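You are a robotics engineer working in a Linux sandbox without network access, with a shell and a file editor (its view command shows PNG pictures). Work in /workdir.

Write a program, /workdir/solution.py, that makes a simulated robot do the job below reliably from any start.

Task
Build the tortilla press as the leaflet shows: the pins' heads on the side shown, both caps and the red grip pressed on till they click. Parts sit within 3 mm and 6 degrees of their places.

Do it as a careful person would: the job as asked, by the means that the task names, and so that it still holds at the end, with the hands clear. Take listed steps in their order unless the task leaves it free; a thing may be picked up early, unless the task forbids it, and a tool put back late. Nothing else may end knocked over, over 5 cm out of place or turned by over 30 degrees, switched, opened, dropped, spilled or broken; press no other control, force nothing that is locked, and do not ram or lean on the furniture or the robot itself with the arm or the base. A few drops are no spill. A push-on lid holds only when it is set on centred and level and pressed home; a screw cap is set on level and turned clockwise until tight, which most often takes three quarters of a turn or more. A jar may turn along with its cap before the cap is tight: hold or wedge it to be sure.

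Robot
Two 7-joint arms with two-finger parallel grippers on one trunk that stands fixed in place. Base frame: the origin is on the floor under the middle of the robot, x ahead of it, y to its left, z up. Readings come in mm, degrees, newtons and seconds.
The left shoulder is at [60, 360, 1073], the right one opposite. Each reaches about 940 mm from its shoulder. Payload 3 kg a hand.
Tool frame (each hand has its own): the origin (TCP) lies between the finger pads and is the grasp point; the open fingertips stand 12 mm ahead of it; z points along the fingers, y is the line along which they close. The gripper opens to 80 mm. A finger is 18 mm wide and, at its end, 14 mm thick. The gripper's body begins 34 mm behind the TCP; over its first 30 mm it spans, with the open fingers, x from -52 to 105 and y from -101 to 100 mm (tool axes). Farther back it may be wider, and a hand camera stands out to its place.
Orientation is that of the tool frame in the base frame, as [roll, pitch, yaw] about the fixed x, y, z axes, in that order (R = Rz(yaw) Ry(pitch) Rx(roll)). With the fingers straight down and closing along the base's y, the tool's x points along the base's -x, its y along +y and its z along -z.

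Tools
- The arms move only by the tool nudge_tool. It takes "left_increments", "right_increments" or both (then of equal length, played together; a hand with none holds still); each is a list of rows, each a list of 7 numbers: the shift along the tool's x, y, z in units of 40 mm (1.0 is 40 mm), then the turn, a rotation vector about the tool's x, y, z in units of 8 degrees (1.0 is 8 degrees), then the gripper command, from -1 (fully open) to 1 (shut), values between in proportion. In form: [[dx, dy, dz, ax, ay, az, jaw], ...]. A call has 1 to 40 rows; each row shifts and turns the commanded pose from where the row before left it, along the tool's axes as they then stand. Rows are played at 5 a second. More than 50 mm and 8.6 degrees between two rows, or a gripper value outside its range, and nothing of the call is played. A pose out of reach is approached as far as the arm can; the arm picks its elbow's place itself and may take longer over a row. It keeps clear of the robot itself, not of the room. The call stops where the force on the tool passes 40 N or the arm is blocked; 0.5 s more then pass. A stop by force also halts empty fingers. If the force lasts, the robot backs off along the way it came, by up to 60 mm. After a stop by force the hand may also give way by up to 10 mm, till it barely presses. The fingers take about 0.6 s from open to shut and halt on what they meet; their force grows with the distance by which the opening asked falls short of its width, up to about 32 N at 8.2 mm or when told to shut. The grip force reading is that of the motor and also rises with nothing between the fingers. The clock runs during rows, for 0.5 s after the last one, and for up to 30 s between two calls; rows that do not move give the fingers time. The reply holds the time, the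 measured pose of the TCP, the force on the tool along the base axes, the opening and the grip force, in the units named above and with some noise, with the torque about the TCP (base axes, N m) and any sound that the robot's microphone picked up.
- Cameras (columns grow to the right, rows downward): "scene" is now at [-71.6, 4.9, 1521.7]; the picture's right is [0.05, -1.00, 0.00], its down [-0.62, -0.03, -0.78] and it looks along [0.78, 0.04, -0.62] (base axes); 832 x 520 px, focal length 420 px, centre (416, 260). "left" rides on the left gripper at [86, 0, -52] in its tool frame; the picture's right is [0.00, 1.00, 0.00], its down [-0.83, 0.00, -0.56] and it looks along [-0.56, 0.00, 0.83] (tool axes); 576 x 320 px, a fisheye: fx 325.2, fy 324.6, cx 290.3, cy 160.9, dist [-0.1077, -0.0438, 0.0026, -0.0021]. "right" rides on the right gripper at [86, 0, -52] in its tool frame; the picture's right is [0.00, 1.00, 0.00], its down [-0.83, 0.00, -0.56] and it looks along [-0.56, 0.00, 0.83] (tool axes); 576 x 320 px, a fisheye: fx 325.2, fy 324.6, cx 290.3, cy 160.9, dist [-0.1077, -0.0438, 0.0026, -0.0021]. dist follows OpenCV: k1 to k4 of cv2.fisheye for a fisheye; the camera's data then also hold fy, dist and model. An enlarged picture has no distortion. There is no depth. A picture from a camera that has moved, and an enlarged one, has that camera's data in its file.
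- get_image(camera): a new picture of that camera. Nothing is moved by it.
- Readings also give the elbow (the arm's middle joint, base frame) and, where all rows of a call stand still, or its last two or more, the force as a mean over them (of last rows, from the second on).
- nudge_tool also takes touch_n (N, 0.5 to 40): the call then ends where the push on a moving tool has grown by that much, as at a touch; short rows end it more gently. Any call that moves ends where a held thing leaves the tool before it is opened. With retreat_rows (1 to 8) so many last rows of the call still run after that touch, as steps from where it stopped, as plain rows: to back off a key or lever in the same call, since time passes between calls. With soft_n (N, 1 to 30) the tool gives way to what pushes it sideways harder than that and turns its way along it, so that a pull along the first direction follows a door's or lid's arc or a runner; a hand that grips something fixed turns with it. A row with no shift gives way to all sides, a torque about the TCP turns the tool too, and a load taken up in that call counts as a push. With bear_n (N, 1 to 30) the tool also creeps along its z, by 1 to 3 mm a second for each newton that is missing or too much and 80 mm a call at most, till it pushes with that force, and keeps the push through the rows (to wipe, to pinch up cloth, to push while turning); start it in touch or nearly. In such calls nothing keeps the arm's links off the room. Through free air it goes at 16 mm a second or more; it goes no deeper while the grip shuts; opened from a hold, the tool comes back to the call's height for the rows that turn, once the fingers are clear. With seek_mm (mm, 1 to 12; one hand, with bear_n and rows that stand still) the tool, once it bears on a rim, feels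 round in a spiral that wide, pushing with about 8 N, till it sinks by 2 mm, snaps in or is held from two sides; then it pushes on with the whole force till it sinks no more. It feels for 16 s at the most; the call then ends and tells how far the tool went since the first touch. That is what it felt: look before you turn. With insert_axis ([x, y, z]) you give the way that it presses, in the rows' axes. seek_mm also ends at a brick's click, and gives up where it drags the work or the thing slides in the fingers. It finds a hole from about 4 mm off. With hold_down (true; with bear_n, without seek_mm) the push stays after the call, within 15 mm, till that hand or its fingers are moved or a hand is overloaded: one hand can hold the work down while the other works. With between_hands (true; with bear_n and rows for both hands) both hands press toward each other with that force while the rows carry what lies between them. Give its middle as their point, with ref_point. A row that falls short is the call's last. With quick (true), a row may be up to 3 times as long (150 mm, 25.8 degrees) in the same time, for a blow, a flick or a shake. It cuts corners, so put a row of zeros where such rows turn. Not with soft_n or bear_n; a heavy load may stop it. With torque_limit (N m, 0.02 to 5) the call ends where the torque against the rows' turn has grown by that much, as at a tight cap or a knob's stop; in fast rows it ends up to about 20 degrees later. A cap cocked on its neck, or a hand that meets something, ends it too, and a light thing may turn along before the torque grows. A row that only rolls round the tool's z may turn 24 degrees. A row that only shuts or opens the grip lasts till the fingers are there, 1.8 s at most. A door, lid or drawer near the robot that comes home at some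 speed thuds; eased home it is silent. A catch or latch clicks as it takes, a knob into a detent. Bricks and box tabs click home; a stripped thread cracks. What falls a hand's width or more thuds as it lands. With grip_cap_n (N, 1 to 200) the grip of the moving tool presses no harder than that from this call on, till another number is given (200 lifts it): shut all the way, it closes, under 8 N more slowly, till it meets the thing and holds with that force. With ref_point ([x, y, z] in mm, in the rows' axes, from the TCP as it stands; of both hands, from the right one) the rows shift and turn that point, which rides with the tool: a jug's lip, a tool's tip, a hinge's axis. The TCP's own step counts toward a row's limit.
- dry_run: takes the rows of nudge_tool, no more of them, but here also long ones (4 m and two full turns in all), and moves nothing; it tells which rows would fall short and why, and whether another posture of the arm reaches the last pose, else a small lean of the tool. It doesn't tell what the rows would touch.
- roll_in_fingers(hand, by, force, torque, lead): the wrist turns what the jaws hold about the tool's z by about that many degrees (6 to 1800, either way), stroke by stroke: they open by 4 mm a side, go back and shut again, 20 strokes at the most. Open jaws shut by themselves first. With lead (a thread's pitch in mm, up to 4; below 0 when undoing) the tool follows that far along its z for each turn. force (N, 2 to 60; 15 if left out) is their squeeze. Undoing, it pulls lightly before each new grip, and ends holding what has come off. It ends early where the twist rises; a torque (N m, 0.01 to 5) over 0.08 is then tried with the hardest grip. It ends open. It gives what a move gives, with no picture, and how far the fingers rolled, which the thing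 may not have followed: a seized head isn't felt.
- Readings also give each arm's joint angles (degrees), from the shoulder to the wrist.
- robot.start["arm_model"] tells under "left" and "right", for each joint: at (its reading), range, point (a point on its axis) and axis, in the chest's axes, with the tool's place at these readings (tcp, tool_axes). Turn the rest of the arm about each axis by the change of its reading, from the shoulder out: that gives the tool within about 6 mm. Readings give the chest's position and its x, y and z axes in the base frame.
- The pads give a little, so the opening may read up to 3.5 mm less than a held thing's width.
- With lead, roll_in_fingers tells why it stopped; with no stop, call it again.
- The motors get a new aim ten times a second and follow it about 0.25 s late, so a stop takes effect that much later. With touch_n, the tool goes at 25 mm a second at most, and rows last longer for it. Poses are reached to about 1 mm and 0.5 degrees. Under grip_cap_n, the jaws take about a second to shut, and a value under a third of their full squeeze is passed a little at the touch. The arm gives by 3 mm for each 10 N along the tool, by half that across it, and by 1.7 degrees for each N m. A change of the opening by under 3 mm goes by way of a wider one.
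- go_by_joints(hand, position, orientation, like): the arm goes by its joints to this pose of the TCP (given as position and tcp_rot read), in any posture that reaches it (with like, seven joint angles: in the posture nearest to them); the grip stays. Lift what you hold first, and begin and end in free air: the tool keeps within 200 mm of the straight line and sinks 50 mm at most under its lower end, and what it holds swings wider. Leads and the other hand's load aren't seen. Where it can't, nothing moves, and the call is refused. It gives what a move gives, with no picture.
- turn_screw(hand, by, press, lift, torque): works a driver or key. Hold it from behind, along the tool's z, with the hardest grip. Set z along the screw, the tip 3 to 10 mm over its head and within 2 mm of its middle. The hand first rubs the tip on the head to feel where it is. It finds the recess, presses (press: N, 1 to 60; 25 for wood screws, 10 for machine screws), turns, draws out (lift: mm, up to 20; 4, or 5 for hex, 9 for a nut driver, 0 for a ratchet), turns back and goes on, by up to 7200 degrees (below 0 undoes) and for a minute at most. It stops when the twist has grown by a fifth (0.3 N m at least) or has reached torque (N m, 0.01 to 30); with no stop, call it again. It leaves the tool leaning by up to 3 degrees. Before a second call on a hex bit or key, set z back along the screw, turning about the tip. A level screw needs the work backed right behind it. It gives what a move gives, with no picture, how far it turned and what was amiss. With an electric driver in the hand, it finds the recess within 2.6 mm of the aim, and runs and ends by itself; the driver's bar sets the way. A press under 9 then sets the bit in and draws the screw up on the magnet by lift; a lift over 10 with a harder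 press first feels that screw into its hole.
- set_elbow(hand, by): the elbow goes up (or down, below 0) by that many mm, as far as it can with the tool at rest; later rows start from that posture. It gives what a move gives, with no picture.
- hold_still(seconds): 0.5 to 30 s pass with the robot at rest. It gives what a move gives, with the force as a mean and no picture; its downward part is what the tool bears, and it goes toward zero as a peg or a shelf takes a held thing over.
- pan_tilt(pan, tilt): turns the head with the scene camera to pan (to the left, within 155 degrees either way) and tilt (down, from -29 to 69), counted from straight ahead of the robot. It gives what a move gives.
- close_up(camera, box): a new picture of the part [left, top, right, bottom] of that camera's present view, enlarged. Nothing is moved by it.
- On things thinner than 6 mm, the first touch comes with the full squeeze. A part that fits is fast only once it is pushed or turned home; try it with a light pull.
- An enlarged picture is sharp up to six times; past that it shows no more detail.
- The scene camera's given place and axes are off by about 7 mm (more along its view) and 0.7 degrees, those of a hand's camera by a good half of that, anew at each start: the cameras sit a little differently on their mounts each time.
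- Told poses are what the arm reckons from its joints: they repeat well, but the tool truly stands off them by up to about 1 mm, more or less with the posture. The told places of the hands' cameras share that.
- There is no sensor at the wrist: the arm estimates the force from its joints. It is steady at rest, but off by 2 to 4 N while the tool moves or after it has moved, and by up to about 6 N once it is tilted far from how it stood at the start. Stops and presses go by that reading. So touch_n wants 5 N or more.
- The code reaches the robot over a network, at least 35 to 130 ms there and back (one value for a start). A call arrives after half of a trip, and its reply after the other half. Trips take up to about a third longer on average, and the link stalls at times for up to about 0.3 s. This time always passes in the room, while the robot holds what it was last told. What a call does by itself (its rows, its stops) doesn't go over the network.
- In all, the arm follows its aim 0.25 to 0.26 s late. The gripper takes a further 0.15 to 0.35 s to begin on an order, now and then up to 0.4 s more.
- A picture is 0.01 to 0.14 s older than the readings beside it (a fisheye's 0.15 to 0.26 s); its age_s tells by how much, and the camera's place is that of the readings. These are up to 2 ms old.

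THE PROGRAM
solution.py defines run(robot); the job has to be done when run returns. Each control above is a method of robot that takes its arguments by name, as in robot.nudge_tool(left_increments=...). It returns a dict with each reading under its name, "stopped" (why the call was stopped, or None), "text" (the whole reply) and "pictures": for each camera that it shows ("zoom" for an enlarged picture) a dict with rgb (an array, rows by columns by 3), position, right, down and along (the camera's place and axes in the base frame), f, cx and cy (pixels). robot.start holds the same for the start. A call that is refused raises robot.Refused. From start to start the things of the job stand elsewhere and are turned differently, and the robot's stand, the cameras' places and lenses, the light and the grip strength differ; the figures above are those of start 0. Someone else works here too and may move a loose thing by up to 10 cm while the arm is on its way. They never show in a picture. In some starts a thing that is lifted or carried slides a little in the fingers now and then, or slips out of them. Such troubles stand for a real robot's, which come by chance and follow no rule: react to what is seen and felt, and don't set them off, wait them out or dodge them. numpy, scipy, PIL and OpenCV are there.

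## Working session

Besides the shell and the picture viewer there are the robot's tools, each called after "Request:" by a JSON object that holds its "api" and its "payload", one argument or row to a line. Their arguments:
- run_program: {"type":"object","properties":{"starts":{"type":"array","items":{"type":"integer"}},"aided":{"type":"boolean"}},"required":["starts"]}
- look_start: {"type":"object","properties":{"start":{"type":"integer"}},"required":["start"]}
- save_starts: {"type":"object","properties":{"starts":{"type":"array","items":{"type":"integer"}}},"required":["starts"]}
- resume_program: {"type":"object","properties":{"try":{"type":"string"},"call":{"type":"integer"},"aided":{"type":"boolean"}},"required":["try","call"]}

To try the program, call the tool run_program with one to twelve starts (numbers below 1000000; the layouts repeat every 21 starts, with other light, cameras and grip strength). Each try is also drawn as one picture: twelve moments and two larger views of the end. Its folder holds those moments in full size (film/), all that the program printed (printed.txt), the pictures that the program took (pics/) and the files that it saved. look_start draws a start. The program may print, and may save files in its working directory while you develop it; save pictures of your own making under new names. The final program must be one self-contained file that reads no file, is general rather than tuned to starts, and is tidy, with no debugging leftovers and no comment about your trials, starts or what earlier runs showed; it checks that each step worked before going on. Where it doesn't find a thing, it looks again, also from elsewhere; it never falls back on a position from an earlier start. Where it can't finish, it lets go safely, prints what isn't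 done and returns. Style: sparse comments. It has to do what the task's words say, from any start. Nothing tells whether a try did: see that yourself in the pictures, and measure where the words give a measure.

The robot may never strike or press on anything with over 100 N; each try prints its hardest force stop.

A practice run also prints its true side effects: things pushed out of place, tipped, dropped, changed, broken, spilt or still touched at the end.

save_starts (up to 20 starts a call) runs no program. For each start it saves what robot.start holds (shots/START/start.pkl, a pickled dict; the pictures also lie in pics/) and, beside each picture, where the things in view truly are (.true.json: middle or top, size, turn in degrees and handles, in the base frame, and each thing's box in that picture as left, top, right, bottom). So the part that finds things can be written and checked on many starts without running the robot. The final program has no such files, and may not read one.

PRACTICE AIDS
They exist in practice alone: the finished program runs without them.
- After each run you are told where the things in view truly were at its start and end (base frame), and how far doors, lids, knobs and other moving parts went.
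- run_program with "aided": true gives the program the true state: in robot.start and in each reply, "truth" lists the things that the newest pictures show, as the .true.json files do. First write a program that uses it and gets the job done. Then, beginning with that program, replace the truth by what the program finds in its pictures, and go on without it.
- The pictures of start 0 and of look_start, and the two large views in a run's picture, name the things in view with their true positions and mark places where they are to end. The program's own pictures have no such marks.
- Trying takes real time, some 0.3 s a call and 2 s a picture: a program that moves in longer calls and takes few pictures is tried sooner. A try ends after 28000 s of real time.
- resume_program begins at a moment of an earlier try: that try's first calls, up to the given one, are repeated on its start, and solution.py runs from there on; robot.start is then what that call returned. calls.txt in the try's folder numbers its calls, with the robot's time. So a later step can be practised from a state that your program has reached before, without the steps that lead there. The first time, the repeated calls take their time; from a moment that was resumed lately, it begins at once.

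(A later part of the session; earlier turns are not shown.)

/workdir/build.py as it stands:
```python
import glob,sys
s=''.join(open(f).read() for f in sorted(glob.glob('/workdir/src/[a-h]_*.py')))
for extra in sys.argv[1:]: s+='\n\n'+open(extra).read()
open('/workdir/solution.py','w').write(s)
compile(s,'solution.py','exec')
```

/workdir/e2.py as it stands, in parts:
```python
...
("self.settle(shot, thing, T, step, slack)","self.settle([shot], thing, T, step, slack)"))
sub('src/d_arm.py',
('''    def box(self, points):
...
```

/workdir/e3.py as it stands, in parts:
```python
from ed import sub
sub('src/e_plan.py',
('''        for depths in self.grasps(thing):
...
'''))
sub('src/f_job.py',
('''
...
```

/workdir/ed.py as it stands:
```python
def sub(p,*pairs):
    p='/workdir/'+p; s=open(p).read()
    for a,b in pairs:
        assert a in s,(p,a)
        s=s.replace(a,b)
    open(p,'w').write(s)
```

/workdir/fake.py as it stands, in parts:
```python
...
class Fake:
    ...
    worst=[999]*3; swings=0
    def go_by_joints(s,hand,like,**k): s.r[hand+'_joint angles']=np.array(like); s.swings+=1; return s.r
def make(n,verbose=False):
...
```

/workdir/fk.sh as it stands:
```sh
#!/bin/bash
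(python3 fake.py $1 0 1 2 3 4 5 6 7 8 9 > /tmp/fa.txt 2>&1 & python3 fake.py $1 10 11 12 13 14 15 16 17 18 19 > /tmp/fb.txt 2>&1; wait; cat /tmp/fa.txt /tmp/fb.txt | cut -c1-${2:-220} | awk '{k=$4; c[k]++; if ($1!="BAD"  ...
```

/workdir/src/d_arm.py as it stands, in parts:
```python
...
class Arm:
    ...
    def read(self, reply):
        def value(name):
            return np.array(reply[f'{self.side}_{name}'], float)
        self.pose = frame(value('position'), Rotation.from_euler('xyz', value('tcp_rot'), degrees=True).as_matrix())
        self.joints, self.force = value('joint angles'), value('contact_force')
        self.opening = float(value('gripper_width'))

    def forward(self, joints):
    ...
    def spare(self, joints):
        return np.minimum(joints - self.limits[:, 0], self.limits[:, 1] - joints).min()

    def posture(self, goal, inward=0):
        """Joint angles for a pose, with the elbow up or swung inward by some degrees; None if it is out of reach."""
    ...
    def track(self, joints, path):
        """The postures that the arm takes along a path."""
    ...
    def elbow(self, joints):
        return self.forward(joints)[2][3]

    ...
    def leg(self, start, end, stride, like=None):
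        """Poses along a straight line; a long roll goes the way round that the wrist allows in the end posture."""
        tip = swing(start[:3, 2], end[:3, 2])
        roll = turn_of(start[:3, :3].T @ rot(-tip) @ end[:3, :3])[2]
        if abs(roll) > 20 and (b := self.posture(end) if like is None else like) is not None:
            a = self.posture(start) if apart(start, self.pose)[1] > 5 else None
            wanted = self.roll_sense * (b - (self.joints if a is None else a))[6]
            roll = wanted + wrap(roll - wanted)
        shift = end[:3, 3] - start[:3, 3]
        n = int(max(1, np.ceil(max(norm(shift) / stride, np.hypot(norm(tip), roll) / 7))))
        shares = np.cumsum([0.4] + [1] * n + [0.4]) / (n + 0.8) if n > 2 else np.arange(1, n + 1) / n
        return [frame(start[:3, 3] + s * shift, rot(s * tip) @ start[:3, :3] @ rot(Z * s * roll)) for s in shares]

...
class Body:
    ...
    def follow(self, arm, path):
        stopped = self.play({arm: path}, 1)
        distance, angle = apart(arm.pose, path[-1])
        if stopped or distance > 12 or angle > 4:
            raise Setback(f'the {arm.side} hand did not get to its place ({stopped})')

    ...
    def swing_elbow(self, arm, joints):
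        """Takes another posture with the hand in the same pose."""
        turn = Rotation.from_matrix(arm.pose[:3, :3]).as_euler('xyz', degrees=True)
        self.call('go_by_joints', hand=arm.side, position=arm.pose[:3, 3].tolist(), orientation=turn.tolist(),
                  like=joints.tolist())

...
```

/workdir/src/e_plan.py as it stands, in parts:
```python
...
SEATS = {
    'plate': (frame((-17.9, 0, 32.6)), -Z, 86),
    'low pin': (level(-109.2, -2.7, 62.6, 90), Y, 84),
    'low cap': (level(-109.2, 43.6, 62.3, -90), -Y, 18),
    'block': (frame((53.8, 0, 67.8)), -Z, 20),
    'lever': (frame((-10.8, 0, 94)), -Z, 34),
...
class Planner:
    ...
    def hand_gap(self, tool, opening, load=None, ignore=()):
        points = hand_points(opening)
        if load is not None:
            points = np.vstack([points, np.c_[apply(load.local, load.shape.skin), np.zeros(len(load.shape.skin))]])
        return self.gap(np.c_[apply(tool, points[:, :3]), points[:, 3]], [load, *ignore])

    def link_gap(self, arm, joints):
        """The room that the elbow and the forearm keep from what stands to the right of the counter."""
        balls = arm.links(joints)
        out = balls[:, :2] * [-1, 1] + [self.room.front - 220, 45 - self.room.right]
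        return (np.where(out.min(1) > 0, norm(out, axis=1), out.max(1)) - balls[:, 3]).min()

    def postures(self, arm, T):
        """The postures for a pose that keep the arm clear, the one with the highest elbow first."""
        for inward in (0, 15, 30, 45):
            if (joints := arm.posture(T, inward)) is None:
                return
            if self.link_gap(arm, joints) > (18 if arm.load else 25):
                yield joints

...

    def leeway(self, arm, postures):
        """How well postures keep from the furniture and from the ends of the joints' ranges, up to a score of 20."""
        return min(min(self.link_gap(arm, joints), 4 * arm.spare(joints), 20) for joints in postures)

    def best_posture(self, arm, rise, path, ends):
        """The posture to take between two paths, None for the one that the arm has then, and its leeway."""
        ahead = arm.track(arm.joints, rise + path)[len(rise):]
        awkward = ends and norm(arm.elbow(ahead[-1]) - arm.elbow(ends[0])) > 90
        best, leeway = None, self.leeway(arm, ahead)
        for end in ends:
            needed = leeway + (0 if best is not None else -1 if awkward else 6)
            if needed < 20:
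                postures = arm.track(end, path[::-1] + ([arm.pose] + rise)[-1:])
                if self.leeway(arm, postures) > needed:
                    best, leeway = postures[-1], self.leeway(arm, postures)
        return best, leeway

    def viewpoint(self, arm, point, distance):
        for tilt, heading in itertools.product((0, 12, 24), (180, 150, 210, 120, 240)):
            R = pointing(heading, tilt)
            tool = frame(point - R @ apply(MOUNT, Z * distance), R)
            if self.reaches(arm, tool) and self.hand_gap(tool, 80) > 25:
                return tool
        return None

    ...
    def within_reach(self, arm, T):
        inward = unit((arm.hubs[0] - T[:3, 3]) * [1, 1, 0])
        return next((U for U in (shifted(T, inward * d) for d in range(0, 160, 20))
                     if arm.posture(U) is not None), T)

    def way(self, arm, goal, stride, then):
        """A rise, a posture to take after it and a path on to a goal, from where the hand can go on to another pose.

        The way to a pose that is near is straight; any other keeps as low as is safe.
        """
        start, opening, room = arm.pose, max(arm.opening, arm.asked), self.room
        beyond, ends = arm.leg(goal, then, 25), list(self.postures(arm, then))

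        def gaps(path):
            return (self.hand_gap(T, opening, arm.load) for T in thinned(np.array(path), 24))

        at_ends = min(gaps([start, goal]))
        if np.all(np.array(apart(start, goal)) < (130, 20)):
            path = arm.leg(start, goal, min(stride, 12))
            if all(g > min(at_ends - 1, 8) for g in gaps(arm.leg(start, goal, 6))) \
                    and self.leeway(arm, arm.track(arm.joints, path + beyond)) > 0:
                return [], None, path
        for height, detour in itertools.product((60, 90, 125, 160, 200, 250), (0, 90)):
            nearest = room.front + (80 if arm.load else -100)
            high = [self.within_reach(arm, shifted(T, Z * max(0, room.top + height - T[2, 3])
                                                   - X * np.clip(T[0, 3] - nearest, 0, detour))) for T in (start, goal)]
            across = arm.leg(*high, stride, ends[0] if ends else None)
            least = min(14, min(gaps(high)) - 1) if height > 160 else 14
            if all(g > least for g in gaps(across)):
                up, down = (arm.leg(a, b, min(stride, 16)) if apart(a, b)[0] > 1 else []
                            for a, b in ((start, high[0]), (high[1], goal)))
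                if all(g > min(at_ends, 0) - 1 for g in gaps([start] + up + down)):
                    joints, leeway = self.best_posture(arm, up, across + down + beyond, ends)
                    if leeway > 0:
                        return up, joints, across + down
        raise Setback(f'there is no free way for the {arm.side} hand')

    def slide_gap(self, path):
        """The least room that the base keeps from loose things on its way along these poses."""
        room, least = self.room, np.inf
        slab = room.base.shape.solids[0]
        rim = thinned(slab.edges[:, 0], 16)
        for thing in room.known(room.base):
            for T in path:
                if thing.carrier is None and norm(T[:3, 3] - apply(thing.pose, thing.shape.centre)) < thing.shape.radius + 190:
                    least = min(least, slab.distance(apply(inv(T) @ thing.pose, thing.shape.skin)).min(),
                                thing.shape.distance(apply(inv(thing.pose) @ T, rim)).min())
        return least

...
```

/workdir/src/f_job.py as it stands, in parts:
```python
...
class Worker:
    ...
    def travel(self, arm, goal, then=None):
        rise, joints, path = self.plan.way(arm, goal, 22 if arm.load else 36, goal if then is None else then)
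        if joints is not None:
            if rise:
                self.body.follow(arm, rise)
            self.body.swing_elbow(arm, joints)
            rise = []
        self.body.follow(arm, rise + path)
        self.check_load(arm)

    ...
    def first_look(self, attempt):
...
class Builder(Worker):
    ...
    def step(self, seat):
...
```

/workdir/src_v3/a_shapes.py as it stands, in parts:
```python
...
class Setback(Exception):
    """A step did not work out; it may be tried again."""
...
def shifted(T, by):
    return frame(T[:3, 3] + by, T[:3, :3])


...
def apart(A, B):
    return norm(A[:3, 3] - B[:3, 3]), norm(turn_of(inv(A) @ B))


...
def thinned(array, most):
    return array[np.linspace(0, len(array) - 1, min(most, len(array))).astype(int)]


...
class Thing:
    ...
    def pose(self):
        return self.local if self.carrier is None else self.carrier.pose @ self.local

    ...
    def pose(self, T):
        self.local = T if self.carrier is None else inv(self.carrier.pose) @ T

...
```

```bash
cd /workdir && cat > d1.py <<'E'
import sys
n=int(sys.argv[1]); sys.argv=['x']
from fake import *
np.set_printoptions(precision=0,suppress=True,linewidth=200)
J,f=make(n)
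w=J.plan.way
def way(arm,goal,stride,then):
    try: return w(arm,goal,stride,then)
    except Setback:
        P=J.plan; print('start',arm.pose[:3,3],arm.joints,'goal',goal[:3,3],goal[:3,2]*100,goal[:3,0]*100,'then',then[:3,3],'right',J.room.right)
        for T,nm in((goal,'goal'),(then,'then'),(shifted(goal,Z*100),'up')):
            for i in(0,15,30,45,60):
                q=arm.posture(T,i); print(nm,i,q,None if q is None else round(P.link_gap(arm,q)))
        b=P.best_posture
        def bp(arm,rise,path,ends):
            r=b(arm,rise,path,ends); print('top',rise[-1][:3,3] if rise else None,max(T[2,3] for T in path),len(ends),r)
            for e in ends: print('   ',np.array([[P.link_gap(arm,q),arm.spare(q)] for q in arm.track(e,path[::-1])]).T)
            return r
        P.best_posture=bp
        w(arm,goal,stride,then)
J.plan.way=way
try:
    J.first_look(0)
    for s in SEATS: J.step(s)
except Setback as e: print(e)
E
python3 d1.py 13 | head -32; python3 d1.py 17 | head -32
```

```text
start [ 594.  -12. 1040.] [  37.   11.    2.  115.  -44.   45. -199.] goal [ 688. -390. 1003.] [  4. -20. -98.] [-17.  96. -21.] then [ 690. -405.  929.] right -506.0
goal 0 [  0.  17.  -0. 108. -15.  55.  88.] 131
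goal 15 [ 14.  17. -15. 108.  -9.  54.  85.] 136
goal 30 [ 28.  19. -30. 108.  -3.  53.  81.] 142
goal 45 [ 41.  22. -45. 108.   5.  53.  76.] 150
goal 60 [ 53.  30. -60. 108.  17.  55.  68.] 161
then 0 [ -2.  23.  -0. 110. -17.  46.  90.] 114
then 15 [ 12.  23. -15. 110.  -8.  45.  84.] 122
then 30 [ 26.  26. -30. 111.   1.  44.  78.] 131
then 45 [ 40.  31. -45. 110.  13.  45.  70.] 143
then 60 [ 52.  41. -60. 109.  30.  49.  60.] 158
up 0 [  0.  12.  -0. 100. -13.  67.  85.] 134
up 15 [ 14.  12. -15. 100.  -9.  67.  83.] 139
up 30 [ 28.  13. -30. 100.  -6.  66.  81.] 142
up 45 [ 41.  16. -45. 100.  -1.  66.  77.] 147
up 60 [ 53.  21. -60. 100.   7.  66.  73.] 154
top None 1038.5573799367962 4 (array([ 93.,  19., -59., 117., -22.,  37., 147.]), np.float64(-113.39417742796729))
    [[114. 116. 120. 124. 129. 130. 136. 152. 168. 179. 186. 193. 198. 203. 207. 211. 216. 221.]
 [ 29.  30.  30.  30.  30.  30.  28.  23.  17.  12.   5.  -1.  -8. -15. -21. -28. -35. -41.]]
    [[122. 123. 127. 131. 135. 136. 146. 167. 181. 190. 197. 203. 208. 213. 218. 223. 229. 236.]
 [ 35.  35.  34.  34.  34.  34.  32.  26.  20.  14.   8.   1.  -6. -13. -20. -26. -33. -39.]]
    [[131. 132. 135. 138. 142. 143. 153. 178. 198. 205. 211. 216. 221. 226. 232. 238. 246. 255.]
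 [ 41.  41.  40.  39.  39.  39.  36.  30.  24.  17.  11.   4.  -3. -10. -17. -24. -30. -36.]]
    [[143. 144. 146. 149. 152. 153. 163. 188. 212. 235. 241. 246. 252. 259. 268. 279. 292. 307.]
 [ 49.  48.  48.  47.  46.  45.  43.  37.  31.  24.  17.  10.   3.  -3. -10. -16. -21. -26.]]
top [ 504.  -12. 1040.] 1038.5573799367962 4 (array([ 75.,   0., -31., 128., -45.,  46., 168.]), np.float64(-195.95684533593646))
    [[114. 116. 120. 124. 129. 130. 130. 130. 130. 129. 129. 129. 129. 129. 137. 156. 176. 195. 215. 234. 249. 250. 250. 250. 248. 247.]
 [ 29.  30.  30.  30.  30.  30.  30.  30.  30.  30.  30.  29.  29.  29.  27.  21.  15.   9.   3.  -4. -11. -18. -25. -33. -40. -47.]]
    [[122. 123. 127. 131. 135. 136. 136. 135. 134. 133. 132. 131. 130. 130. 138. 155. 173. 191. 210. 227. 240. 241. 242. 243. 244. 246.]
 [ 35.  35.  34.  34.  34.  34.  34.  33.  33.  32.  31.  31.  30.  30.  27.  21.  15.   8.   1.  -6. -13. -20. -27. -34. -40. -47.]]
    [[131. 132. 135. 138. 142. 143. 142. 141. 139. 138. 136. 134. 132. 131. 140. 154. 169. 186. 202. 218. 231. 232. 234. 237. 240. 245.]
 [ 41.  41.  40.  39.  39.  39.  38.  37.  36.  35.  34.  33.  31.  31.  28.  21.  14.   6.  -1.  -8. -15. -21. -28. -35. -41. -47.]]
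start [ 400. -275. 1270.] [  9. -36.   4. 123.   2.  93.  12.] goal [ 807. -259. 1008.] [ -1.  21. -98.] [  7. -98. -21.] then [ 806. -244.  935.] right -350.0
goal 0 [  5.  42.   0.  66.  13.  72. -93.] -57
goal 15 [ 14.  43. -15.  65.  23.  74. -97.] -32
goal 30 [  23.   46.  -30.   64.   34.   77. -102.] -6
goal 45 [  31.   51.  -45.   63.   46.   81. -106.] 23
goal 60 [  37.   57.  -60.   62.   59.   87. -109.] 52
then 0 [  6.  46.   0.  70.  13.  64. -94.] -49
then 15 [ 16.  47. -15.  70.  25.  66. -99.] -20
then 30 [  25.   50.  -30.   69.   37.   70. -104.] 11
then 45 [  33.   55.  -45.   68.   50.   74. -108.] 43
then 60 [  40.   63.  -60.   67.   64.   81. -111.] 74
up 0 [  4.  43.   0.  49.  12.  87. -90.] -58
up 15 [ 12.  44. -15.  49.  22.  89. -94.] -42
up 30 [ 19.  46. -30.  48.  33.  91. -97.] -25
up 45 [  25.   50.  -45.   47.   45.   94. -100.] -6
up 60 [  29.   55.  -60.   46.   57.   98. -102.] 14
top None 1265.8108108108106 1 (array([ 125.,   55., -142.,  121.,   31.,  105.,  -22.]), np.float64(-7.748353545201326))
    [[43. 42. 38. 33. 29. 26. 25. 22. 19. 16. 12.  7.  2. -5. -8.  4. 22. 31. 41. 52. 53. 48. 50. 58. 65. 71. 77. 82. 86. 91.]
 [44. 44. 45. 46. 47. 47. 48. 48. 48. 49. 49. 47. 44. 41. 39. 46. 58. 63. 68. 74. 80. 75. 52. 48. 42. 37. 33. 29. 26. 23.]]
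top [ 396. -275. 1270.] 1265.8108108108106 1 (None, np.float64(-47.09611137894575))
    [[ 43.  42.  38.  33.  29.  26.  28.  31.  34.  35.  36.  36.  36.  35.  35.  36.  36.  39.  47.  49.  46.  24. -45. -62. -52. -53. -59. -63. -44. -28. -29. -27.]
 [ 44.  44.  45.  46.  47.  47.  48.  51.  53.  55.  57.  60.  62.  64.  66.  68.  69.  70.  75.  78.  74.  70.  66.  64.  61.  59.  57.  56.  54.  53.  52.  51.]]
top None 1267.1621621621618 1 (None, np.float64(-56.2356361180332))
    [[ 43.  42.  38.  33.  29.  26.  26.  24.  22.  19.  17.  14.  11.   7.   3.  -2.  -8. -11.  -0.  15.  27.  39.  49.  47.  21. -60. -59. -54. -61. -64. -41. -32. -33.]
 [ 44.  44.  45.  46.  47.  47.  48.  49.  50.  50.  51.  51.  50.  48.  46.  43.  40.  39.  45.  57.  66.  72.  77.  82.  77.  72.  68.  65.  62.  59.  57.  54.  52.]]
top [ 396. -275. 1270.] 1267.1621621621618 1 (None, np.float64(-48.310251612043444))
    [[ 43.  42.  38.  33.  29.  26.  27.  29.  30.  31.  32.  31.  31.  30.  29.  28.  28.  28.  28.  28.  32.  41.  46.  44.  18. -45. -63. -50. -53. -59. -63. -45. -29. -29. -27.]
 [ 44.  44.  45.  46.  47.  47.  48.  50.  52.  54.  56.  57.  59.  61.  63.  64.  66.  67.  69.  69.  71.  76.  80.  79.  75.  71.  68.  65.  62.  60.  58.  56.  54.  53.  52.]]
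there is no free way for the right hand
```

```bash
cd /workdir && python3 - <<'E'
from ed import sub
s=open('src/e_plan.py').read()
i=s.index('    def best_posture(self'); j=s.index('    def viewpoint(self')
s=s[:i]+'''    def elbow_swing(self, arm, path, stops, ends):
        """At which stop on a path the arm had best change its posture, and to which; also the leeway that it then has."""
        ahead = arm.track(arm.joints, path)
        awkward = ends and norm(arm.elbow(ahead[-1]) - arm.elbow(ends[0])) > 90
        best = 0, None, self.leeway(arm, ahead[stops[0]:])
        for end in ends:
            needed = best[2] + (0 if best[1] is not None else -1 if awkward else 6)
            back = arm.track(end, path[::-1] + [arm.pose])[::-1] if needed < 20 else []
            for stop in stops:
                if back and abs(back[stop][2]) < 75:
                    leeway = self.leeway(arm, ahead[stops[0]:stop] + back[stop:])
                    if leeway > needed:
                        best, needed = (stop, back[stop], leeway), leeway
        return best

'''+s[j:]
i=s.index('    def way(self'); j=s.index('    def slide_gap(self')
s=s[:i]+'''    def way(self, arm, goal, stride, then):
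        """A path to a goal from where the hand can go on to another pose: in two parts, with a posture between them.

        The way to a pose that is near is straight; any other goes up, across and down, as low as is safe.
        """
        start, opening, room = arm.pose, max(arm.opening, arm.asked), self.room
        beyond, ends = arm.leg(goal, then, 25), list(self.postures(arm, then))

        def gaps(path):
            return (self.hand_gap(T, opening, arm.load) for T in thinned(np.array(path), 24))

        def raised(T, height, back, aside):
            back = np.clip(T[0, 3] - room.front - (80 if arm.load else -100), 0, back)
            return self.within_reach(arm, shifted(T, [-back, -arm.sign * aside, max(0, room.top + height - T[2, 3])]))

        at_ends = min(gaps([start, goal]))
        if np.all(np.array(apart(start, goal)) < (130, 20)):
            path = arm.leg(start, goal, min(stride, 12))
            if all(g > min(at_ends - 1, 8) for g in gaps(arm.leg(start, goal, 6))) \\
                    and self.leeway(arm, arm.track(arm.joints, path + beyond)) > 0:
                return [], None, path
        for aside, height, back in itertools.product((0, 120), (60, 90, 125, 160, 200, 250), (0, 90)):
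            high = [raised(T, height, back, aside) for T in (start, goal)]
            across = arm.leg(*high, stride, ends[0] if ends else None)
            least = min(14, min(gaps(high)) - 1) if height > 160 else 14
            if all(g > least for g in gaps(across)):
                up, down = (arm.leg(a, b, min(stride, 16)) if apart(a, b)[0] > 1 else []
                            for a, b in ((start, high[0]), (high[1], goal)))
                if all(g > min(at_ends, 6 if aside else 0) - 1 for g in gaps([start] + up + down)):
                    path = up + across + down
                    stop, joints, leeway = self.elbow_swing(arm, path + beyond, (len(up), len(up + across)), ends)
                    if leeway > 4:
                        return path[:stop], joints, path[stop:]
        raise Setback(f'there is no free way for the {arm.side} hand')

'''+s[j:]
open('src/e_plan.py','w').write(s)
sub('src/d_arm.py',("if abs(roll) > 20 and (b := self.posture(end) if like is None else like) is not None:\n","like = self.posture(end) if like is None and abs(roll) > 20 else like\n        if like is not None:\n"),
("(b - (self.joints if a is None else a))[6]","(like - (self.joints if a is None else a))[6]"))
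sub('src/f_job.py',('''        rise, joints, path = self.plan.way(arm, goal, 22 if arm.load else 36, goal if then is None else then)
        if joints is not None:
            if rise:
                self.body.follow(arm, rise)
            self.body.swing_elbow(arm, joints)
            rise = []
        self.body.follow(arm, rise + path)
''','''        first, joints, rest = self.plan.way(arm, goal, 22 if arm.load else 36, goal if then is None else then)
        if first:
            self.body.follow(arm, first)
        if joints is not None:
            self.body.swing_elbow(arm, joints)
        self.body.follow(arm, rest or [goal])
'''))
E
sed -i 's/def go_by_joints(s,hand,like,\*\*k): /def go_by_joints(s,hand,like,**k): "-s" in sys.argv and print("SW",hand,np.round(s.T[hand][:3,3]),np.round(s.r[hand+"_joint angles"]),np.round(like),getattr(s.job,hand).load is not None); /' fake.py; ./fk.sh -b; python3 fake.py -s 12 17 13
```

```text
0 ok ['grip'] rows 2074 calls 188 cpu 8 front 502.0 gap/spare/j4 [83. 19. 51.] swings 1
1 ok ['grip'] rows 1874 calls 179 cpu 7 front 498.0 gap/spare/j4 [64.  7. 53.] swings 2
2 ok ['grip'] rows 1972 calls 177 cpu 9 front 502.0 gap/spare/j4 [31. 13. 43.] swings 4
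3 ok ['grip'] rows 1882 calls 167 cpu 8 front 504.0 gap/spare/j4 [21.  6. 35.] swings 3
4 ok ['grip'] rows 1753 calls 165 cpu 5 front 548.0 gap/spare/j4 [33.  9. 45.] swings 6
5 ok ['grip'] rows 1626 calls 153 cpu 5 front 500.0 gap/spare/j4 [40. 34. 54.] swings 2
6 ok ['grip'] rows 2097 calls 186 cpu 9 front 496.0 gap/spare/j4 [92. 12. 50.] swings 2
7 ok ['grip'] rows 1806 calls 165 cpu 5 front 502.0 gap/spare/j4 [25.  9. 48.] swings 4
8 ok ['grip'] rows 1991 calls 185 cpu 8 front 550.0 gap/spare/j4 [36. 15. 41.] swings 2
9 ok ['grip'] rows 2013 calls 177 cpu 7 front 508.0 gap/spare/j4 [26. 16. 53.] swings 2
10 ok ['grip'] rows 1733 calls 166 cpu 5 front 504.0 gap/spare/j4 [15. 12. 57.] swings 1
11 ok ['grip'] rows 2146 calls 194 cpu 10 front 506.0 gap/spare/j4 [14.  8. 48.] swings 3
12 ok ['grip'] rows 1947 calls 183 cpu 9 front 500.0 gap/spare/j4 [11. 13. 40.] swings 7
13 ok ['grip'] rows 1884 calls 178 cpu 7 front 602.0 gap/spare/j4 [59.  9. 43.] swings 4
14 ok ['grip'] rows 1917 calls 165 cpu 7 front 508.0 gap/spare/j4 [15. 21. 48.] swings 0
15 ok ['grip'] rows 1771 calls 165 cpu 6 front 502.0 gap/spare/j4 [25. 13. 61.] swings 3
16 ok ['grip'] rows 1767 calls 167 cpu 8 front 508.0 gap/spare/j4 [46. 12. 50.] swings 1
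17 FAIL there is no free way for the right hand at travel ['plate'] rows 302 calls 25 cpu 3 front 496.0 gap/spare/j4 [32. 41. 57.] swings 1
    l:plate32@121,399,34 h101 t6 l0 | ->h178 t6 l-0 | l:hold0 h178 t0 l-0 | -> base 140,166,0
18 ok ['grip'] rows 1880 calls 169 cpu 7 front 502.0 gap/spare/j4 [18.  5. 48.] swings 3
19 ok ['grip'] rows 1910 calls 179 cpu 9 front 502.0 gap/spare/j4 [21. 10. 47.] swings 2
SW left [ 562.  175. 1123.] [ 32.  -4. -11. 116.  -1.  69.  21.] [-10.  -5.  29. 116.   3.  69.  18.] False
SW right [ 400. -155. 1270.] [ 13. -29.  13. 117.   6.  91.  25.] [ 71. -33. -28. 117. -15.  93.  46.] False
SW right [570.   3. 975.] [ 78.  27. -48. 107.  24.  57. -70.] [ 35.  19.  -0. 108.  -0.  53. -55.] True
SW right [ 806. -161.  975.] [ 25.  36. -10.  90.  -9.  33.  34.] [ 60.  53. -57.  87.  45.  42.   4.] True
SW right [ 570. -208. 1004.] [ 98.  17. -84. 126.  20.  54.  92.] [ 32.   2. -15. 127.   1.  51. 106.] False
SW left [ 400.  480. 1270.] [-36. -35.  11. 122.   6.  92. -26.] [ 25. -41. -29. 121. -18.  96.   1.] False
SW right [ 483.  175. 1081.] [50. 24.  2. 84. -1. 72. 52.] [ 32.  26.  25.  84. -11.  73.  58.] False
12 ok ['grip'] rows 1947 calls 183 cpu 9 front 500.0 gap/spare/j4 [11. 13. 40.] swings 7
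SW left [ 558.  166. 1123.] [ 39.  -4. -17. 116.  -1.  69.  22.] [-10.  -5.  30. 116.   3.  69.  19.] False
17 FAIL there is no free way for the right hand at travel ['plate'] rows 302 calls 25 cpu 2 front 496.0 gap/spare/j4 [32. 41. 57.] swings 1
    l:plate32@121,399,34 h101 t6 l0 | ->h178 t6 l-0 | l:hold0 h178 t0 l-0 | -> base 140,166,0
SW left [ 664.   20. 1123.] [ 45.  27. -22.  75.  10.  80.  24.] [  5.  29.  33.  74. -16.  81.  38.] False
SW right [ 847. -358. 1005.] [ -1.  51.   7.  52. -18.  76.  84.] [ 22.  56. -38.  51.  20.  76.  70.] True
SW left [ 644. -128. 1040.] [ 20.  51.  42.  57. -43.  85. 101.] [ 52.  44. -16.  59.  -1.  77.  86.] True
SW left [ 781.   20. 1052.] [ 35.  45. -15.  59.   6.  67.  24.] [ 12.  46.  25.  58. -25.  69.  36.] False
13 ok ['grip'] rows 1884 calls 178 cpu 7 front 602.0 gap/spare/j4 [59.  9. 43.] swings 4
```

```bash
cd /workdir && python3 - <<'E'
s=open('d1.py').read()
i=s.index('        b=P.best_posture'); j=s.index('        w(arm,goal,stride,then)\nJ.plan')
s=s[:i]+'''        b=P.elbow_swing
        def bp(arm,path,stops,ends):
            r=b(arm,path,stops,ends); print('top',[path[k-1][:3,3] for k in stops],stops,len(ends),r)
            print('   ahead',np.array([P.link_gap(arm,q) for q in arm.track(arm.joints,path)]))
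            for e in ends: print('   ',np.array([[P.link_gap(arm,q),q[2]] for q in arm.track(e,path[::-1])[::-1]]).T)
            return r
        P.elbow_swing=bp
'''+s[j:]
open('d1.py','w').write(s)
E
python3 d1.py 17 | tail -32 | cut -c1-230
```

```text
   29.  33.  38.  42.  43.]
 [-33. -33. -32. -32. -32. -31. -31. -31. -31. -31. -32. -36. -41. -45. -50. -56. -62. -70. -81. -78. -71. -66. -62. -58. -54. -53. -53. -52. -52. -51. -51. -50. -50. -49. -49. -48. -48. -47. -47.
  -47. -46. -46. -45. -45.]]
top [array([ 400., -155., 1270.]), array([ 788., -145., 1115.])] (10, 26) 1 (26, array([ 34.,  50., -46.,  47.,  46.,  93., -91.]), np.float64(-31.229477372446297))
   ahead [ 38.  46.  55.  64.  73.  82.  92. 101. 108. 110. 105.  92.  84.  77.  65.  59.  57.  46.  33.  11. -10. -27. -31. -29. -25. -23. -25. -30. -35. -39. -43. -47. -51. -55. -59. -63. -67. -68. -67.
 -66. -64. -63. -62.]
    [[  87.   98.  110.  121.  133.  144.  156.  167.  178.  183.  181.  177.  172.  163.  151.  132.   99.   75.   83.   81.   77.   71.   64.   57.   45.   37.   37.   38.   38.   38.   37.   36.
    35.   33.   32.   30.   27.   26.   29.   33.   38.   42.   43.]
 [-146. -145. -143. -142. -141. -140. -139. -138. -137. -136. -135. -132. -129. -126. -122. -117. -111.  -84.  -75.  -69.  -64.  -59.  -56.  -52.  -48.  -46.  -47.  -47.  -47.  -47.  -47.  -47.
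   -47.  -47.  -47.  -47.  -47.  -47.  -47.  -46.  -46.  -45.  -45.]]
top [array([ 396., -155., 1270.]), array([ 717., -139., 1115.])] (10, 26) 1 (10, array([ 74., -34., -29., 117., -16.,  93.,  48.]), np.float64(-22.076302442560596))
   ahead [ 38.  47.  56.  65.  74.  83.  92. 101. 110. 112. 107.  96.  88.  82.  74.  65.  59.  57.  51.  44.  32.  14.  -4. -19. -30. -31. -32. -34. -36. -38. -40. -42. -45. -47. -50. -52. -55. -58. -60.
 -62. -61. -59. -57. -56. -55.]
    [[-41. -30. -18.  -8.  -8.  -7.  -2.   4.  11.  15.  12.   7.  -2. -14. -22. -22. -13.  -5.  -2.  72.  78.  78.  75.  71.  67.  66.  65.  63.  61.  59.  57.  55.  53.  50.  47.  43.  39.  34.  29.
   26.  29.  33.  38.  42.  43.]
 [-32. -32. -31. -31. -31. -30. -30. -30. -29. -29. -31. -35. -39. -43. -48. -53. -59. -66. -78. -77. -71. -66. -62. -58. -55. -54. -53. -53. -53. -52. -52. -51. -51. -50. -50. -49. -48. -48. -47.
  -47. -47. -46. -46. -45. -45.]]
top [array([ 400., -155., 1270.]), array([ 769., -151., 1165.])] (10, 26) 1 (10, array([ 76., -34., -31., 117., -17.,  94.,  48.]), np.float64(-25.068127918989234))
   ahead [ 38.  46.  55.  64.  73.  82.  92. 101. 108. 110. 105.  93.  84.  78.  66.  58.  55.  49.  40.  22.   1. -19. -32. -31. -28. -25. -27. -31. -34. -38. -41. -44. -46. -49. -52. -54. -57. -60. -62.
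 -65. -66. -65. -64. -62. -61. -60.]
    [[-43. -32. -20. -12. -14. -12.  -8.  -2.   6.  10.   7.   4. -11. -22. -25. -16.  -4.  22.  75.  76.  72.  65.  58.  49.  39.  31.  32.  34.  35.  35.  35.  35.  35.  35.  34.  33.  32.  31.  29.
   27.  26.  29.  33.  38.  42.  43.]
 [-33. -33. -32. -32. -32. -32. -31. -31. -31. -31. -33. -37. -42. -47. -52. -59. -67. -80. -75. -69. -65. -61. -57. -53. -49. -48. -48. -48. -48. -49. -49. -49. -49. -48. -48. -48. -48. -48. -47.
  -47. -47. -47. -46. -46. -45. -45.]]
top [array([ 396., -155., 1270.]), array([ 717., -139., 1165.])] (10, 26) 1 (10, array([ 74., -34., -30., 117., -16.,  94.,  48.]), np.float64(-21.74794220125125))
   ahead [ 38.  47.  56.  65.  74.  83.  92. 101. 110. 112. 107.  96.  87.  82.  74.  65.  59.  56.  52.  44.  32.  14.  -4. -20. -30. -30. -31. -33. -35. -37. -39. -41. -43. -45. -47. -49. -51. -53. -56.
 -58. -61. -62. -61. -59. -57. -56. -55.]
    [[-42. -30. -19.  -9.  -9.  -8.  -3.   3.  10.  14.  11.   7.  -2. -14. -22. -22. -13.  -2.  17.  69.  73.  72.  69.  64.  58.  56.  55.  54.  53.  52.  51.  50.  49.  47.  46.  44.  42.  39.  36.
   32.  28.  26.  29.  33.  38.  42.  43.]
 [-32. -32. -31. -31. -31. -30. -30. -30. -30. -30. -31. -35. -39. -43. -48. -53. -59. -66. -75. -74. -70. -65. -62. -58. -55. -54. -54. -53. -53. -53. -52. -52. -51. -51. -50. -50. -49. -49. -48.
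  -48. -47. -47. -47. -46. -46. -45. -45.]]
there is no free way for the right hand
```

```bash
cd /workdir && python3 - <<'E'
from ed import sub
s=open('src/e_plan.py').read()
i=s.index('    def leeway(self'); j=s.index('    def viewpoint(self')
s=s[:i]+'''    def leeways(self, arm, postures):
        """How well postures keep from the furniture and from the ends of the joints' ranges, up to a score of 20."""
        return [min(self.link_gap(arm, joints), 4 * arm.spare(joints), 20) for joints in postures]

    def elbow_swing(self, arm, path, stops, ends):
        """At which stop on a path the arm had best change its posture, and to which; also the leeway that it then has."""
        def free(a, b):
            return all(self.hand_gap(arm.forward(a + s * (b - a))[0], arm.opening, arm.load) > 18 for s in (0.2, 0.5, 0.8))

        ahead = [arm.joints] + arm.track(arm.joints, path)
        before = [20] * (stops[0] + 1) + self.leeways(arm, ahead[stops[0] + 1:])
        awkward = ends and norm(arm.elbow(ahead[-1]) - arm.elbow(ends[0])) > 90
        best, needed = (0, None, min(before)), min(before) + (-1 if awkward else 6)
        for end in ends:
            if needed < 20:
                back = arm.track(end, path[::-1] + [arm.pose])[::-1]
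                after = self.leeways(arm, back)
                for stop in stops:
                    leeway = min(before[:stop + 1] + after[stop:])
                    if leeway > needed and abs(back[stop][2]) < 70 and free(ahead[stop], back[stop]):
                        best, needed = (stop, back[stop], leeway), leeway
        return best

'''+s[j:]
s=s.replace("and self.leeway(arm, arm.track(arm.joints, path + beyond)) > 0:","and min(self.leeways(arm, arm.track(arm.joints, path + beyond))) > 0:")
s=s.replace("(len(up), len(up + across)), ends)","range(len(up), len(up + across) + 1), ends)")
open('src/e_plan.py','w').write(s)
E
./fk.sh -b; python3 fake.py -s 12 17 13
```

```text
0 ok ['grip'] rows 2074 calls 188 cpu 7 front 502.0 gap/spare/j4 [83. 19. 51.] swings 1
1 ok ['grip'] rows 1874 calls 179 cpu 6 front 498.0 gap/spare/j4 [64.  7. 53.] swings 2
2 ok ['grip'] rows 1972 calls 177 cpu 7 front 502.0 gap/spare/j4 [31. 13. 43.] swings 4
3 ok ['grip'] rows 1882 calls 167 cpu 7 front 504.0 gap/spare/j4 [21.  6. 35.] swings 3
4 ok ['grip'] rows 1753 calls 165 cpu 4 front 548.0 gap/spare/j4 [33.  9. 45.] swings 6
5 ok ['grip'] rows 1626 calls 153 cpu 4 front 500.0 gap/spare/j4 [40. 34. 54.] swings 2
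6 ok ['grip'] rows 2097 calls 186 cpu 7 front 496.0 gap/spare/j4 [92. 12. 50.] swings 2
7 ok ['grip'] rows 1806 calls 165 cpu 4 front 502.0 gap/spare/j4 [25.  9. 48.] swings 4
8 ok ['grip'] rows 1991 calls 185 cpu 6 front 550.0 gap/spare/j4 [36. 15. 41.] swings 2
9 ok ['grip'] rows 2013 calls 177 cpu 7 front 508.0 gap/spare/j4 [26. 16. 53.] swings 2
10 ok ['grip'] rows 1733 calls 166 cpu 4 front 504.0 gap/spare/j4 [15. 12. 57.] swings 1
11 ok ['grip'] rows 2145 calls 193 cpu 9 front 506.0 gap/spare/j4 [12. 14. 48.] swings 3
12 ok ['grip'] rows 1927 calls 182 cpu 7 front 500.0 gap/spare/j4 [18. 13. 40.] swings 8
13 ok ['grip'] rows 1884 calls 178 cpu 6 front 602.0 gap/spare/j4 [59.  9. 43.] swings 4
14 ok ['grip'] rows 1917 calls 165 cpu 5 front 508.0 gap/spare/j4 [15. 21. 48.] swings 0
15 ok ['grip'] rows 1771 calls 165 cpu 4 front 502.0 gap/spare/j4 [25. 13. 61.] swings 3
16 ok ['grip'] rows 1767 calls 167 cpu 6 front 508.0 gap/spare/j4 [46. 12. 50.] swings 1
BAD right call 26 ['fit_loose', 'fetch', 'pick', 'travel', 'follow'] [  8.  72. 102.] [ 643. -143. 1093.] [ 14.  11.   4. 102.   9.  65. -58.]
17 ok ['grip'] rows 1851 calls 171 cpu 7 front 496.0 gap/spare/j4 [ 8. 14. 49.] swings 9
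18 ok ['grip'] rows 1880 calls 169 cpu 5 front 502.0 gap/spare/j4 [18.  5. 48.] swings 3
19 ok ['grip'] rows 1910 calls 179 cpu 8 front 502.0 gap/spare/j4 [21. 10. 47.] swings 2
SW left [ 562.  175. 1123.] [ 32.  -4. -11. 116.  -1.  69.  21.] [-10.  -5.  29. 116.   3.  69.  18.] False
SW right [ 606. -226. 1148.] [ 16.  -2.  -3. 111.   5.  68. -27.] [ 67.  -4. -53. 111.   1.  67. -24.] False
SW right [ 553.  -25. 1005.] [ 82.  18. -51. 113.  17.  57. -58.] [ 30.  12.   4. 113.  -1.  55. -46.] False
SW right [ 608.  175. 1141.] [43. 46.  6. 40. -9. 90. 47.] [49. 46. -8. 40.  2. 90. 44.] False
SW right [ 896. -161. 1005.] [ 23.  56. -15.  51.   2.  51.  26.] [ 39.  66. -54.  49.  43.  58.  13.] True
SW right [ 582. -209.  990.] [ 65.  17. -53. 115.  18.  68. -38.] [ 24.  11. -10. 115.   5.  66. -30.] False
SW left [ 400.  480. 1270.] [-36. -35.  11. 122.   6.  92. -26.] [ 25. -41. -29. 121. -18.  96.   1.] False
SW right [ 483.  175. 1081.] [50. 24.  2. 84. -1. 72. 52.] [ 32.  26.  25.  84. -11.  73.  58.] False
12 ok ['grip'] rows 1927 calls 182 cpu 7 front 500.0 gap/spare/j4 [18. 13. 40.] swings 8
SW left [ 558.  166. 1123.] [ 39.  -4. -17. 116.  -1.  69.  22.] [-10.  -5.  30. 116.   3.  69.  19.] False
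SW right [ 643. -143. 1093.] [ 14.  11.   4. 102.   9.  65. -58.] [ 75.  23. -66. 101.  32.  71. -72.] False
SW right [ 621.  -64. 1005.] [ 79.  25. -58. 111.  39.  52. -91.] [ 31.  14.  -5. 113.  14.  44. -75.] True
SW right [ 516.   75. 1016.] [ 59.   9. -15. 125.  44.  19. -87.] [ 44.   9.   1. 126.  39.  18. -84.] False
SW right [ 506. -201. 1210.] [ 19. -17.   1. 117.  -0.  78.  21.] [ 42. -18. -19. 117.  -7.  79.  26.] False
SW right [ 604.  166. 1141.] [ 52.  42. -14.  49.   5.  86.  42.] [ 68.  49. -50.  47.  32.  90.  33.] False
SW right [ 721.  114. 1079.] [ 46.  46. -16.  55.   6.  65. -56.] [ 32.  45.   9.  54. -14.  66. -49.] False
SW right [ 579. -187. 1128.] [ 19.  -2.  -1. 113.  -0.  70.  26.] [ 57.  -3. -38. 113.  -2.  70.  27.] False
SW right [ 479.  166. 1081.] [ 74.  24. -28.  87.  12.  72.  45.] [ 31.  24.  26.  87. -11.  72.  58.] False
17 ok ['grip'] rows 1851 calls 171 cpu 8 front 496.0 gap/spare/j4 [ 8. 14. 49.] swings 9
SW left [ 664.   20. 1123.] [ 45.  27. -22.  75.  10.  80.  24.] [  5.  29.  33.  74. -16.  81.  38.] False
SW right [ 847. -358. 1005.] [ -1.  51.   7.  52. -18.  76.  84.] [ 22.  56. -38.  51.  20.  76.  70.] True
SW left [ 644. -128. 1040.] [ 20.  51.  42.  57. -43.  85. 101.] [ 52.  44. -16.  59.  -1.  77.  86.] True
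SW left [ 781.   20. 1052.] [ 35.  45. -15.  59.   6.  67.  24.] [ 12.  46.  25.  58. -25.  69.  36.] False
13 ok ['grip'] rows 1884 calls 178 cpu 6 front 602.0 gap/spare/j4 [59.  9. 43.] swings 4
```

```bash
cd /workdir && python3 build.py dev.py
```

```text
(no output)
```

Request:
{"api": "run_program", "payload": {
  "starts": [38,30,34],
  "aided": true
}}

```text
start 38: the program ran to its end; ended at 408 s after 228 calls; force stops 0; side effects: none; picture: runs/020_start38/film.png
truly, at the start (base frame, mm): press base middle [811.0, 134.0, 970.0], turned -2.0 degrees; top plate middle [616.0, 406.0, 940.0], turned -79.0 degrees; pressure block middle [708.0, 676.0, 930.0], turned -100.0 degrees; press lever middle [775.0, -27.0, 926.0], turned 176.0 degrees; pivot pin middle [803.0, -201.0, 930.0], turned 94.0 degrees; pivot pin middle [859.0, -197.0, 930.0], turned 94.0 degrees; lever grip middle [738.0, -112.0, 929.0], turned 166.0 degrees; pin cap middle [589.0, -55.0, 924.0], turned -25.0 degrees; pin cap middle [606.0, -107.0, 924.0], turned 18.0 degrees; pin rest middle [832.0, -213.0, 923.0], turned -86.0 degrees; tortilla press leaflet middle [874.0, 486.0, 1048.0], turned -94.0 degrees
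truly, at the end (base frame, mm): press base middle [644.0, 164.0, 970.0], turned -1.0 degrees; top plate middle [628.0, 164.0, 973.0], turned -1.0 degrees; pressure block middle [708.0, 676.0, 930.0], turned -100.0 degrees; press lever middle [775.0, -27.0, 926.0], turned 176.0 degrees; pivot pin middle [536.0, 162.0, 977.0], turned -1.0 degrees; pivot pin middle [859.0, -197.0, 930.0], turned 162.0 degrees; lever grip middle [738.0, -112.0, 929.0], turned 166.0 degrees; pin cap middle [589.0, -55.0, 924.0], turned -25.0 degrees; pin cap middle [536.0, 209.0, 977.0], turned -1.0 degrees; fridge door middle [351.0, -719.0, 1262.0], turned to 0.0 degrees (shut 0.0, open 112.0)
truly, parts that move: fridge door turns from 0 (shut) to 112 (open) degrees: 0 at the start, 0 to 0 on the way, 0 at the end; wrap drawer slides from 0 (shut) to 357 (open) mm: 0 at the start, 0 to 0 on the way, 0 at the end; baking tool drawer slides from 0 (shut) to 357 (open) mm: 0 at the start, 0 to 0 on the way, 0 at the end
rr [-0.2  1.   1.2] yaw 1 tilt 0
[223 391s] measure cap low cap
[223 391s]   fit refit cap [221] 0.87 moved [ 0.5 -0.9 -0.5] [-0.8  1.2  0.3]
[223 391s]    error low cap True [ 1.  -0.6 -0.2] 0.5941223213052781 err [ 0.1 -0.1  0.9] yaw 1 tilt 90 | base err [-0.2  1.   1.2] yaw 1 tilt 0
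[223 391s] STEP block cpu 26
[223 391s] pick left block
[224 399s] inspect left block 14
[225 399s]   match block 0.87 [ 4.4 -2.5 -0.1] [-0.1  0.   0.1]
[225 399s]    -> [708.1 676.1 929.9] 80.9 err [ 0.1  0.1 -0.1] yaw 1 tilt 0
[225 399s] SETBACK there is no way to take the block
Setback: there is no way to take the block.
[225 399s] free_hands
[225 399s] let_go left
Not fitted: block, lever, high pin, high cap, grip.
...................................................................................................
...................................................................................................
...................................................................................................
...................................................................................................
...................................................................................................
...................................................................................................
...................................................................................................
...................................................................................................
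...................................................................................................
...................................................................................................
...................................................................................................
...................................................................................................
...................................................................................................
...................................................................................................
...................................................................................................

[228 408s] END 3 [(160, 'there is no way to take the block'), (173, 'there is no way to take the block'), (186, 'there is no way to take the block'), (199, 'there is no way to take the block'), (212, 'there is no way to take the block'), (225, 'there is no way to take the block')] cpu 27

start 30: the program ran to its end; ended at 657 s after 332 calls; force stops 0; side effects: none; picture: runs/020_start30/film.png
truly, at the start (base frame, mm): press base middle [781.0, 39.0, 970.0], turned -175.0 degrees; top plate middle [641.0, 262.0, 940.0], turned 178.0 degrees; pressure block middle [600.0, 415.0, 930.0], turned 62.0 degrees; press lever middle [736.0, -105.0, 926.0], turned 175.0 degrees; pivot pin middle [733.0, -290.0, 930.0], turned 69.0 degrees; pivot pin middle [785.0, -310.0, 930.0], turned 69.0 degrees; lever grip middle [725.0, -195.0, 929.0], turned 156.0 degrees; pin cap middle [619.0, -220.0, 924.0], turned -1.0 degrees; pin cap middle [570.0, -316.0, 924.0], turned -30.0 degrees; pin rest middle [754.0, -312.0, 923.0], turned -111.0 degrees; tortilla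 press leaflet middle [877.0, 364.0, 1048.0], turned -90.0 degrees
truly, at the end (base frame, mm): press base middle [638.0, 102.0, 970.0], turned 6.0 degrees; top plate middle [621.0, 99.0, 973.0], turned 5.0 degrees; pressure block middle [691.0, 106.0, 983.0], turned 5.0 degrees; press lever middle [628.0, 102.0, 1009.0], turned 15.0 degrees; pivot pin middle [743.0, 110.0, 1008.0], turned 6.0 degrees; pivot pin middle [530.0, 87.0, 977.0], turned 6.0 degrees; lever grip middle [487.0, 87.0, 1009.0], turned -18.0 degrees; pin cap middle [525.0, 133.0, 977.0], turned 6.0 degrees; pin cap middle [738.0, 156.0, 1008.0], turned 6.0 degrees
truly, parts that move: wrap drawer slides from 0 (shut) to 357 (open) mm: 0 at the start, 0 to 0 on the way, 0 at the end; baking tool drawer slides from 0 (shut) to 357 (open) mm: 0 at the start, 0 to 0 on the way, 0 at the end
] yaw 0 tilt 0
[331 653s] measure cap high cap
[331 653s]   fit refit cap [329] 0.77 moved [-0.1 -0.1  0.1] [-0.3  3.4  0.2]
[331 653s]    error high cap True [ 0.2 -0.6 -0.3] 0.11390891957673246 err [1.3 0.7 1.7] yaw 0 tilt 90 | base err [1.1 0.7 2.2] yaw 0 tilt 0
[331 653s] measure grip grip
[331 653s]   fit refit grip [329] 0.97 moved [0.6 0.2 1.2] [ 0.4 -0.7  0.1]
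[331 653s]    error grip True [0.7 0.9 0.6] 1.0165091784017484 err [1.2 0.7 1.2] yaw 24 tilt 90 | base err [1.1 0.7 2.2] yaw 0 tilt 0
The plate is 1.0 mm and 2.1 degrees from its place.
The low pin is 0.7 mm and 0.7 degrees from its place.
The low cap is 0.2 mm and 0.1 degrees from its place.
The block is 1.9 mm and 0.8 degrees from its place.
The lever is 2.5 mm and 1.2 degrees from its place.
The high pin is 0.4 mm and 0.4 degrees from its place.
The high cap is 0.7 mm and 0.1 degrees from its place.
The grip is 1.3 mm and 1.0 degrees from its place.
[331 653s] free_hands
The press is built.
...................................................................................................
...................................................................................................
...................................................................................................
...................................................................................................
...................................................................................................
...................................................................................................
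...................................................................................................
...................................................................................................
...................................................................................................
...................................................................................................
...................................................................................................
...................................................................................................
...................................................................................................
...................................................................................................
...................................................................................................

[332 657s] END 8 [] cpu 28

start 34: the program ran to its end; ended at 639 s after 348 calls; force stops 0; side effects: none; picture: runs/020_start34/film.png
truly, at the start (base frame, mm): press base middle [822.0, -22.0, 970.0], turned -6.0 degrees; top plate middle [765.0, 238.0, 940.0], turned -96.0 degrees; pressure block middle [740.0, 470.0, 930.0], turned -12.0 degrees; press lever middle [798.0, -172.0, 926.0], turned 177.0 degrees; pivot pin middle [783.0, -332.0, 930.0], turned 104.0 degrees; pivot pin middle [837.0, -318.0, 930.0], turned 104.0 degrees; lever grip middle [690.0, -240.0, 929.0], turned -166.0 degrees; pin cap middle [647.0, -299.0, 924.0], turned -22.0 degrees; pin cap middle [691.0, -409.0, 924.0], turned 10.0 degrees; pin rest middle [813.0, -338.0, 923.0], turned -76.0 degrees
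truly, at the end (base frame, mm): press base middle [739.0, 5.0, 970.0], turned -6.0 degrees; top plate middle [722.0, 7.0, 973.0], turned -6.0 degrees; pressure block middle [794.0, 0.0, 983.0], turned 173.0 degrees; press lever middle [730.0, 7.0, 1009.0], turned -7.0 degrees; pivot pin middle [844.0, -9.0, 1008.0], turned -6.0 degrees; pivot pin middle [630.0, 13.0, 977.0], turned -6.0 degrees; lever grip middle [588.0, 22.0, 1009.0], turned 72.0 degrees; pin cap middle [849.0, 37.0, 1008.0], turned -6.0 degrees; pin cap middle [635.0, 59.0, 977.0], turned -6.0 degrees
truly, parts that move: wrap drawer slides from 0 (shut) to 357 (open) mm: 0 at the start, 0 to 0 on the way, 0 at the end; baking tool drawer slides from 0 (shut) to 357 (open) mm: 0 at the start, 0 to 0 on the way, 0 at the end
347 634s] measure cap high cap
[347 634s]   fit refit cap [345] 0.76 moved [ 0.9 -0.6  0.4] [-0.4 -0.6  0.1]
[347 634s]    error high cap True [ 0.6 -0.5 -0.1] 0.3375262605506913 err [-0.4 -0.8  1.8] yaw 0 tilt 90 | base err [-0.1 -0.4  2.1] yaw -0 tilt 0
[347 634s] measure grip grip
[347 634s]   fit refit grip [345] 0.85 moved [ 0.9 -0.   0.6] [ 0.8 -1.8 -0.2]
[347 634s]    error grip True [0.8 0.5 0.5] 1.9417877482771913 err [ 0.3 -0.7  0.8] yaw 12 tilt 90 | base err [-0.1 -0.4  2.1] yaw -0 tilt 0
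The plate is 1.6 mm and 0.4 degrees from its place.
The low pin is 1.1 mm and 0.8 degrees from its place.
The low cap is 0.8 mm and 0.6 degrees from its place.
The block is 2.2 mm and 0.2 degrees from its place.
The lever is 3.1 mm and 1.6 degrees from its place.
The high pin is 0.9 mm and 0.5 degrees from its place.
The high cap is 0.8 mm and 0.3 degrees from its place.
The grip is 1.1 mm and 1.9 degrees from its place.
[347 634s] free_hands
The press is built.
...................................................................................................
...................................................................................................
...................................................................................................
...................................................................................................
...................................................................................................
...................................................................................................
...................................................................................................
...................................................................................................
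...................................................................................................
...................................................................................................
...................................................................................................
...................................................................................................
...................................................................................................
...................................................................................................
...................................................................................................

[348 639s] END 8 [] cpu 25
```

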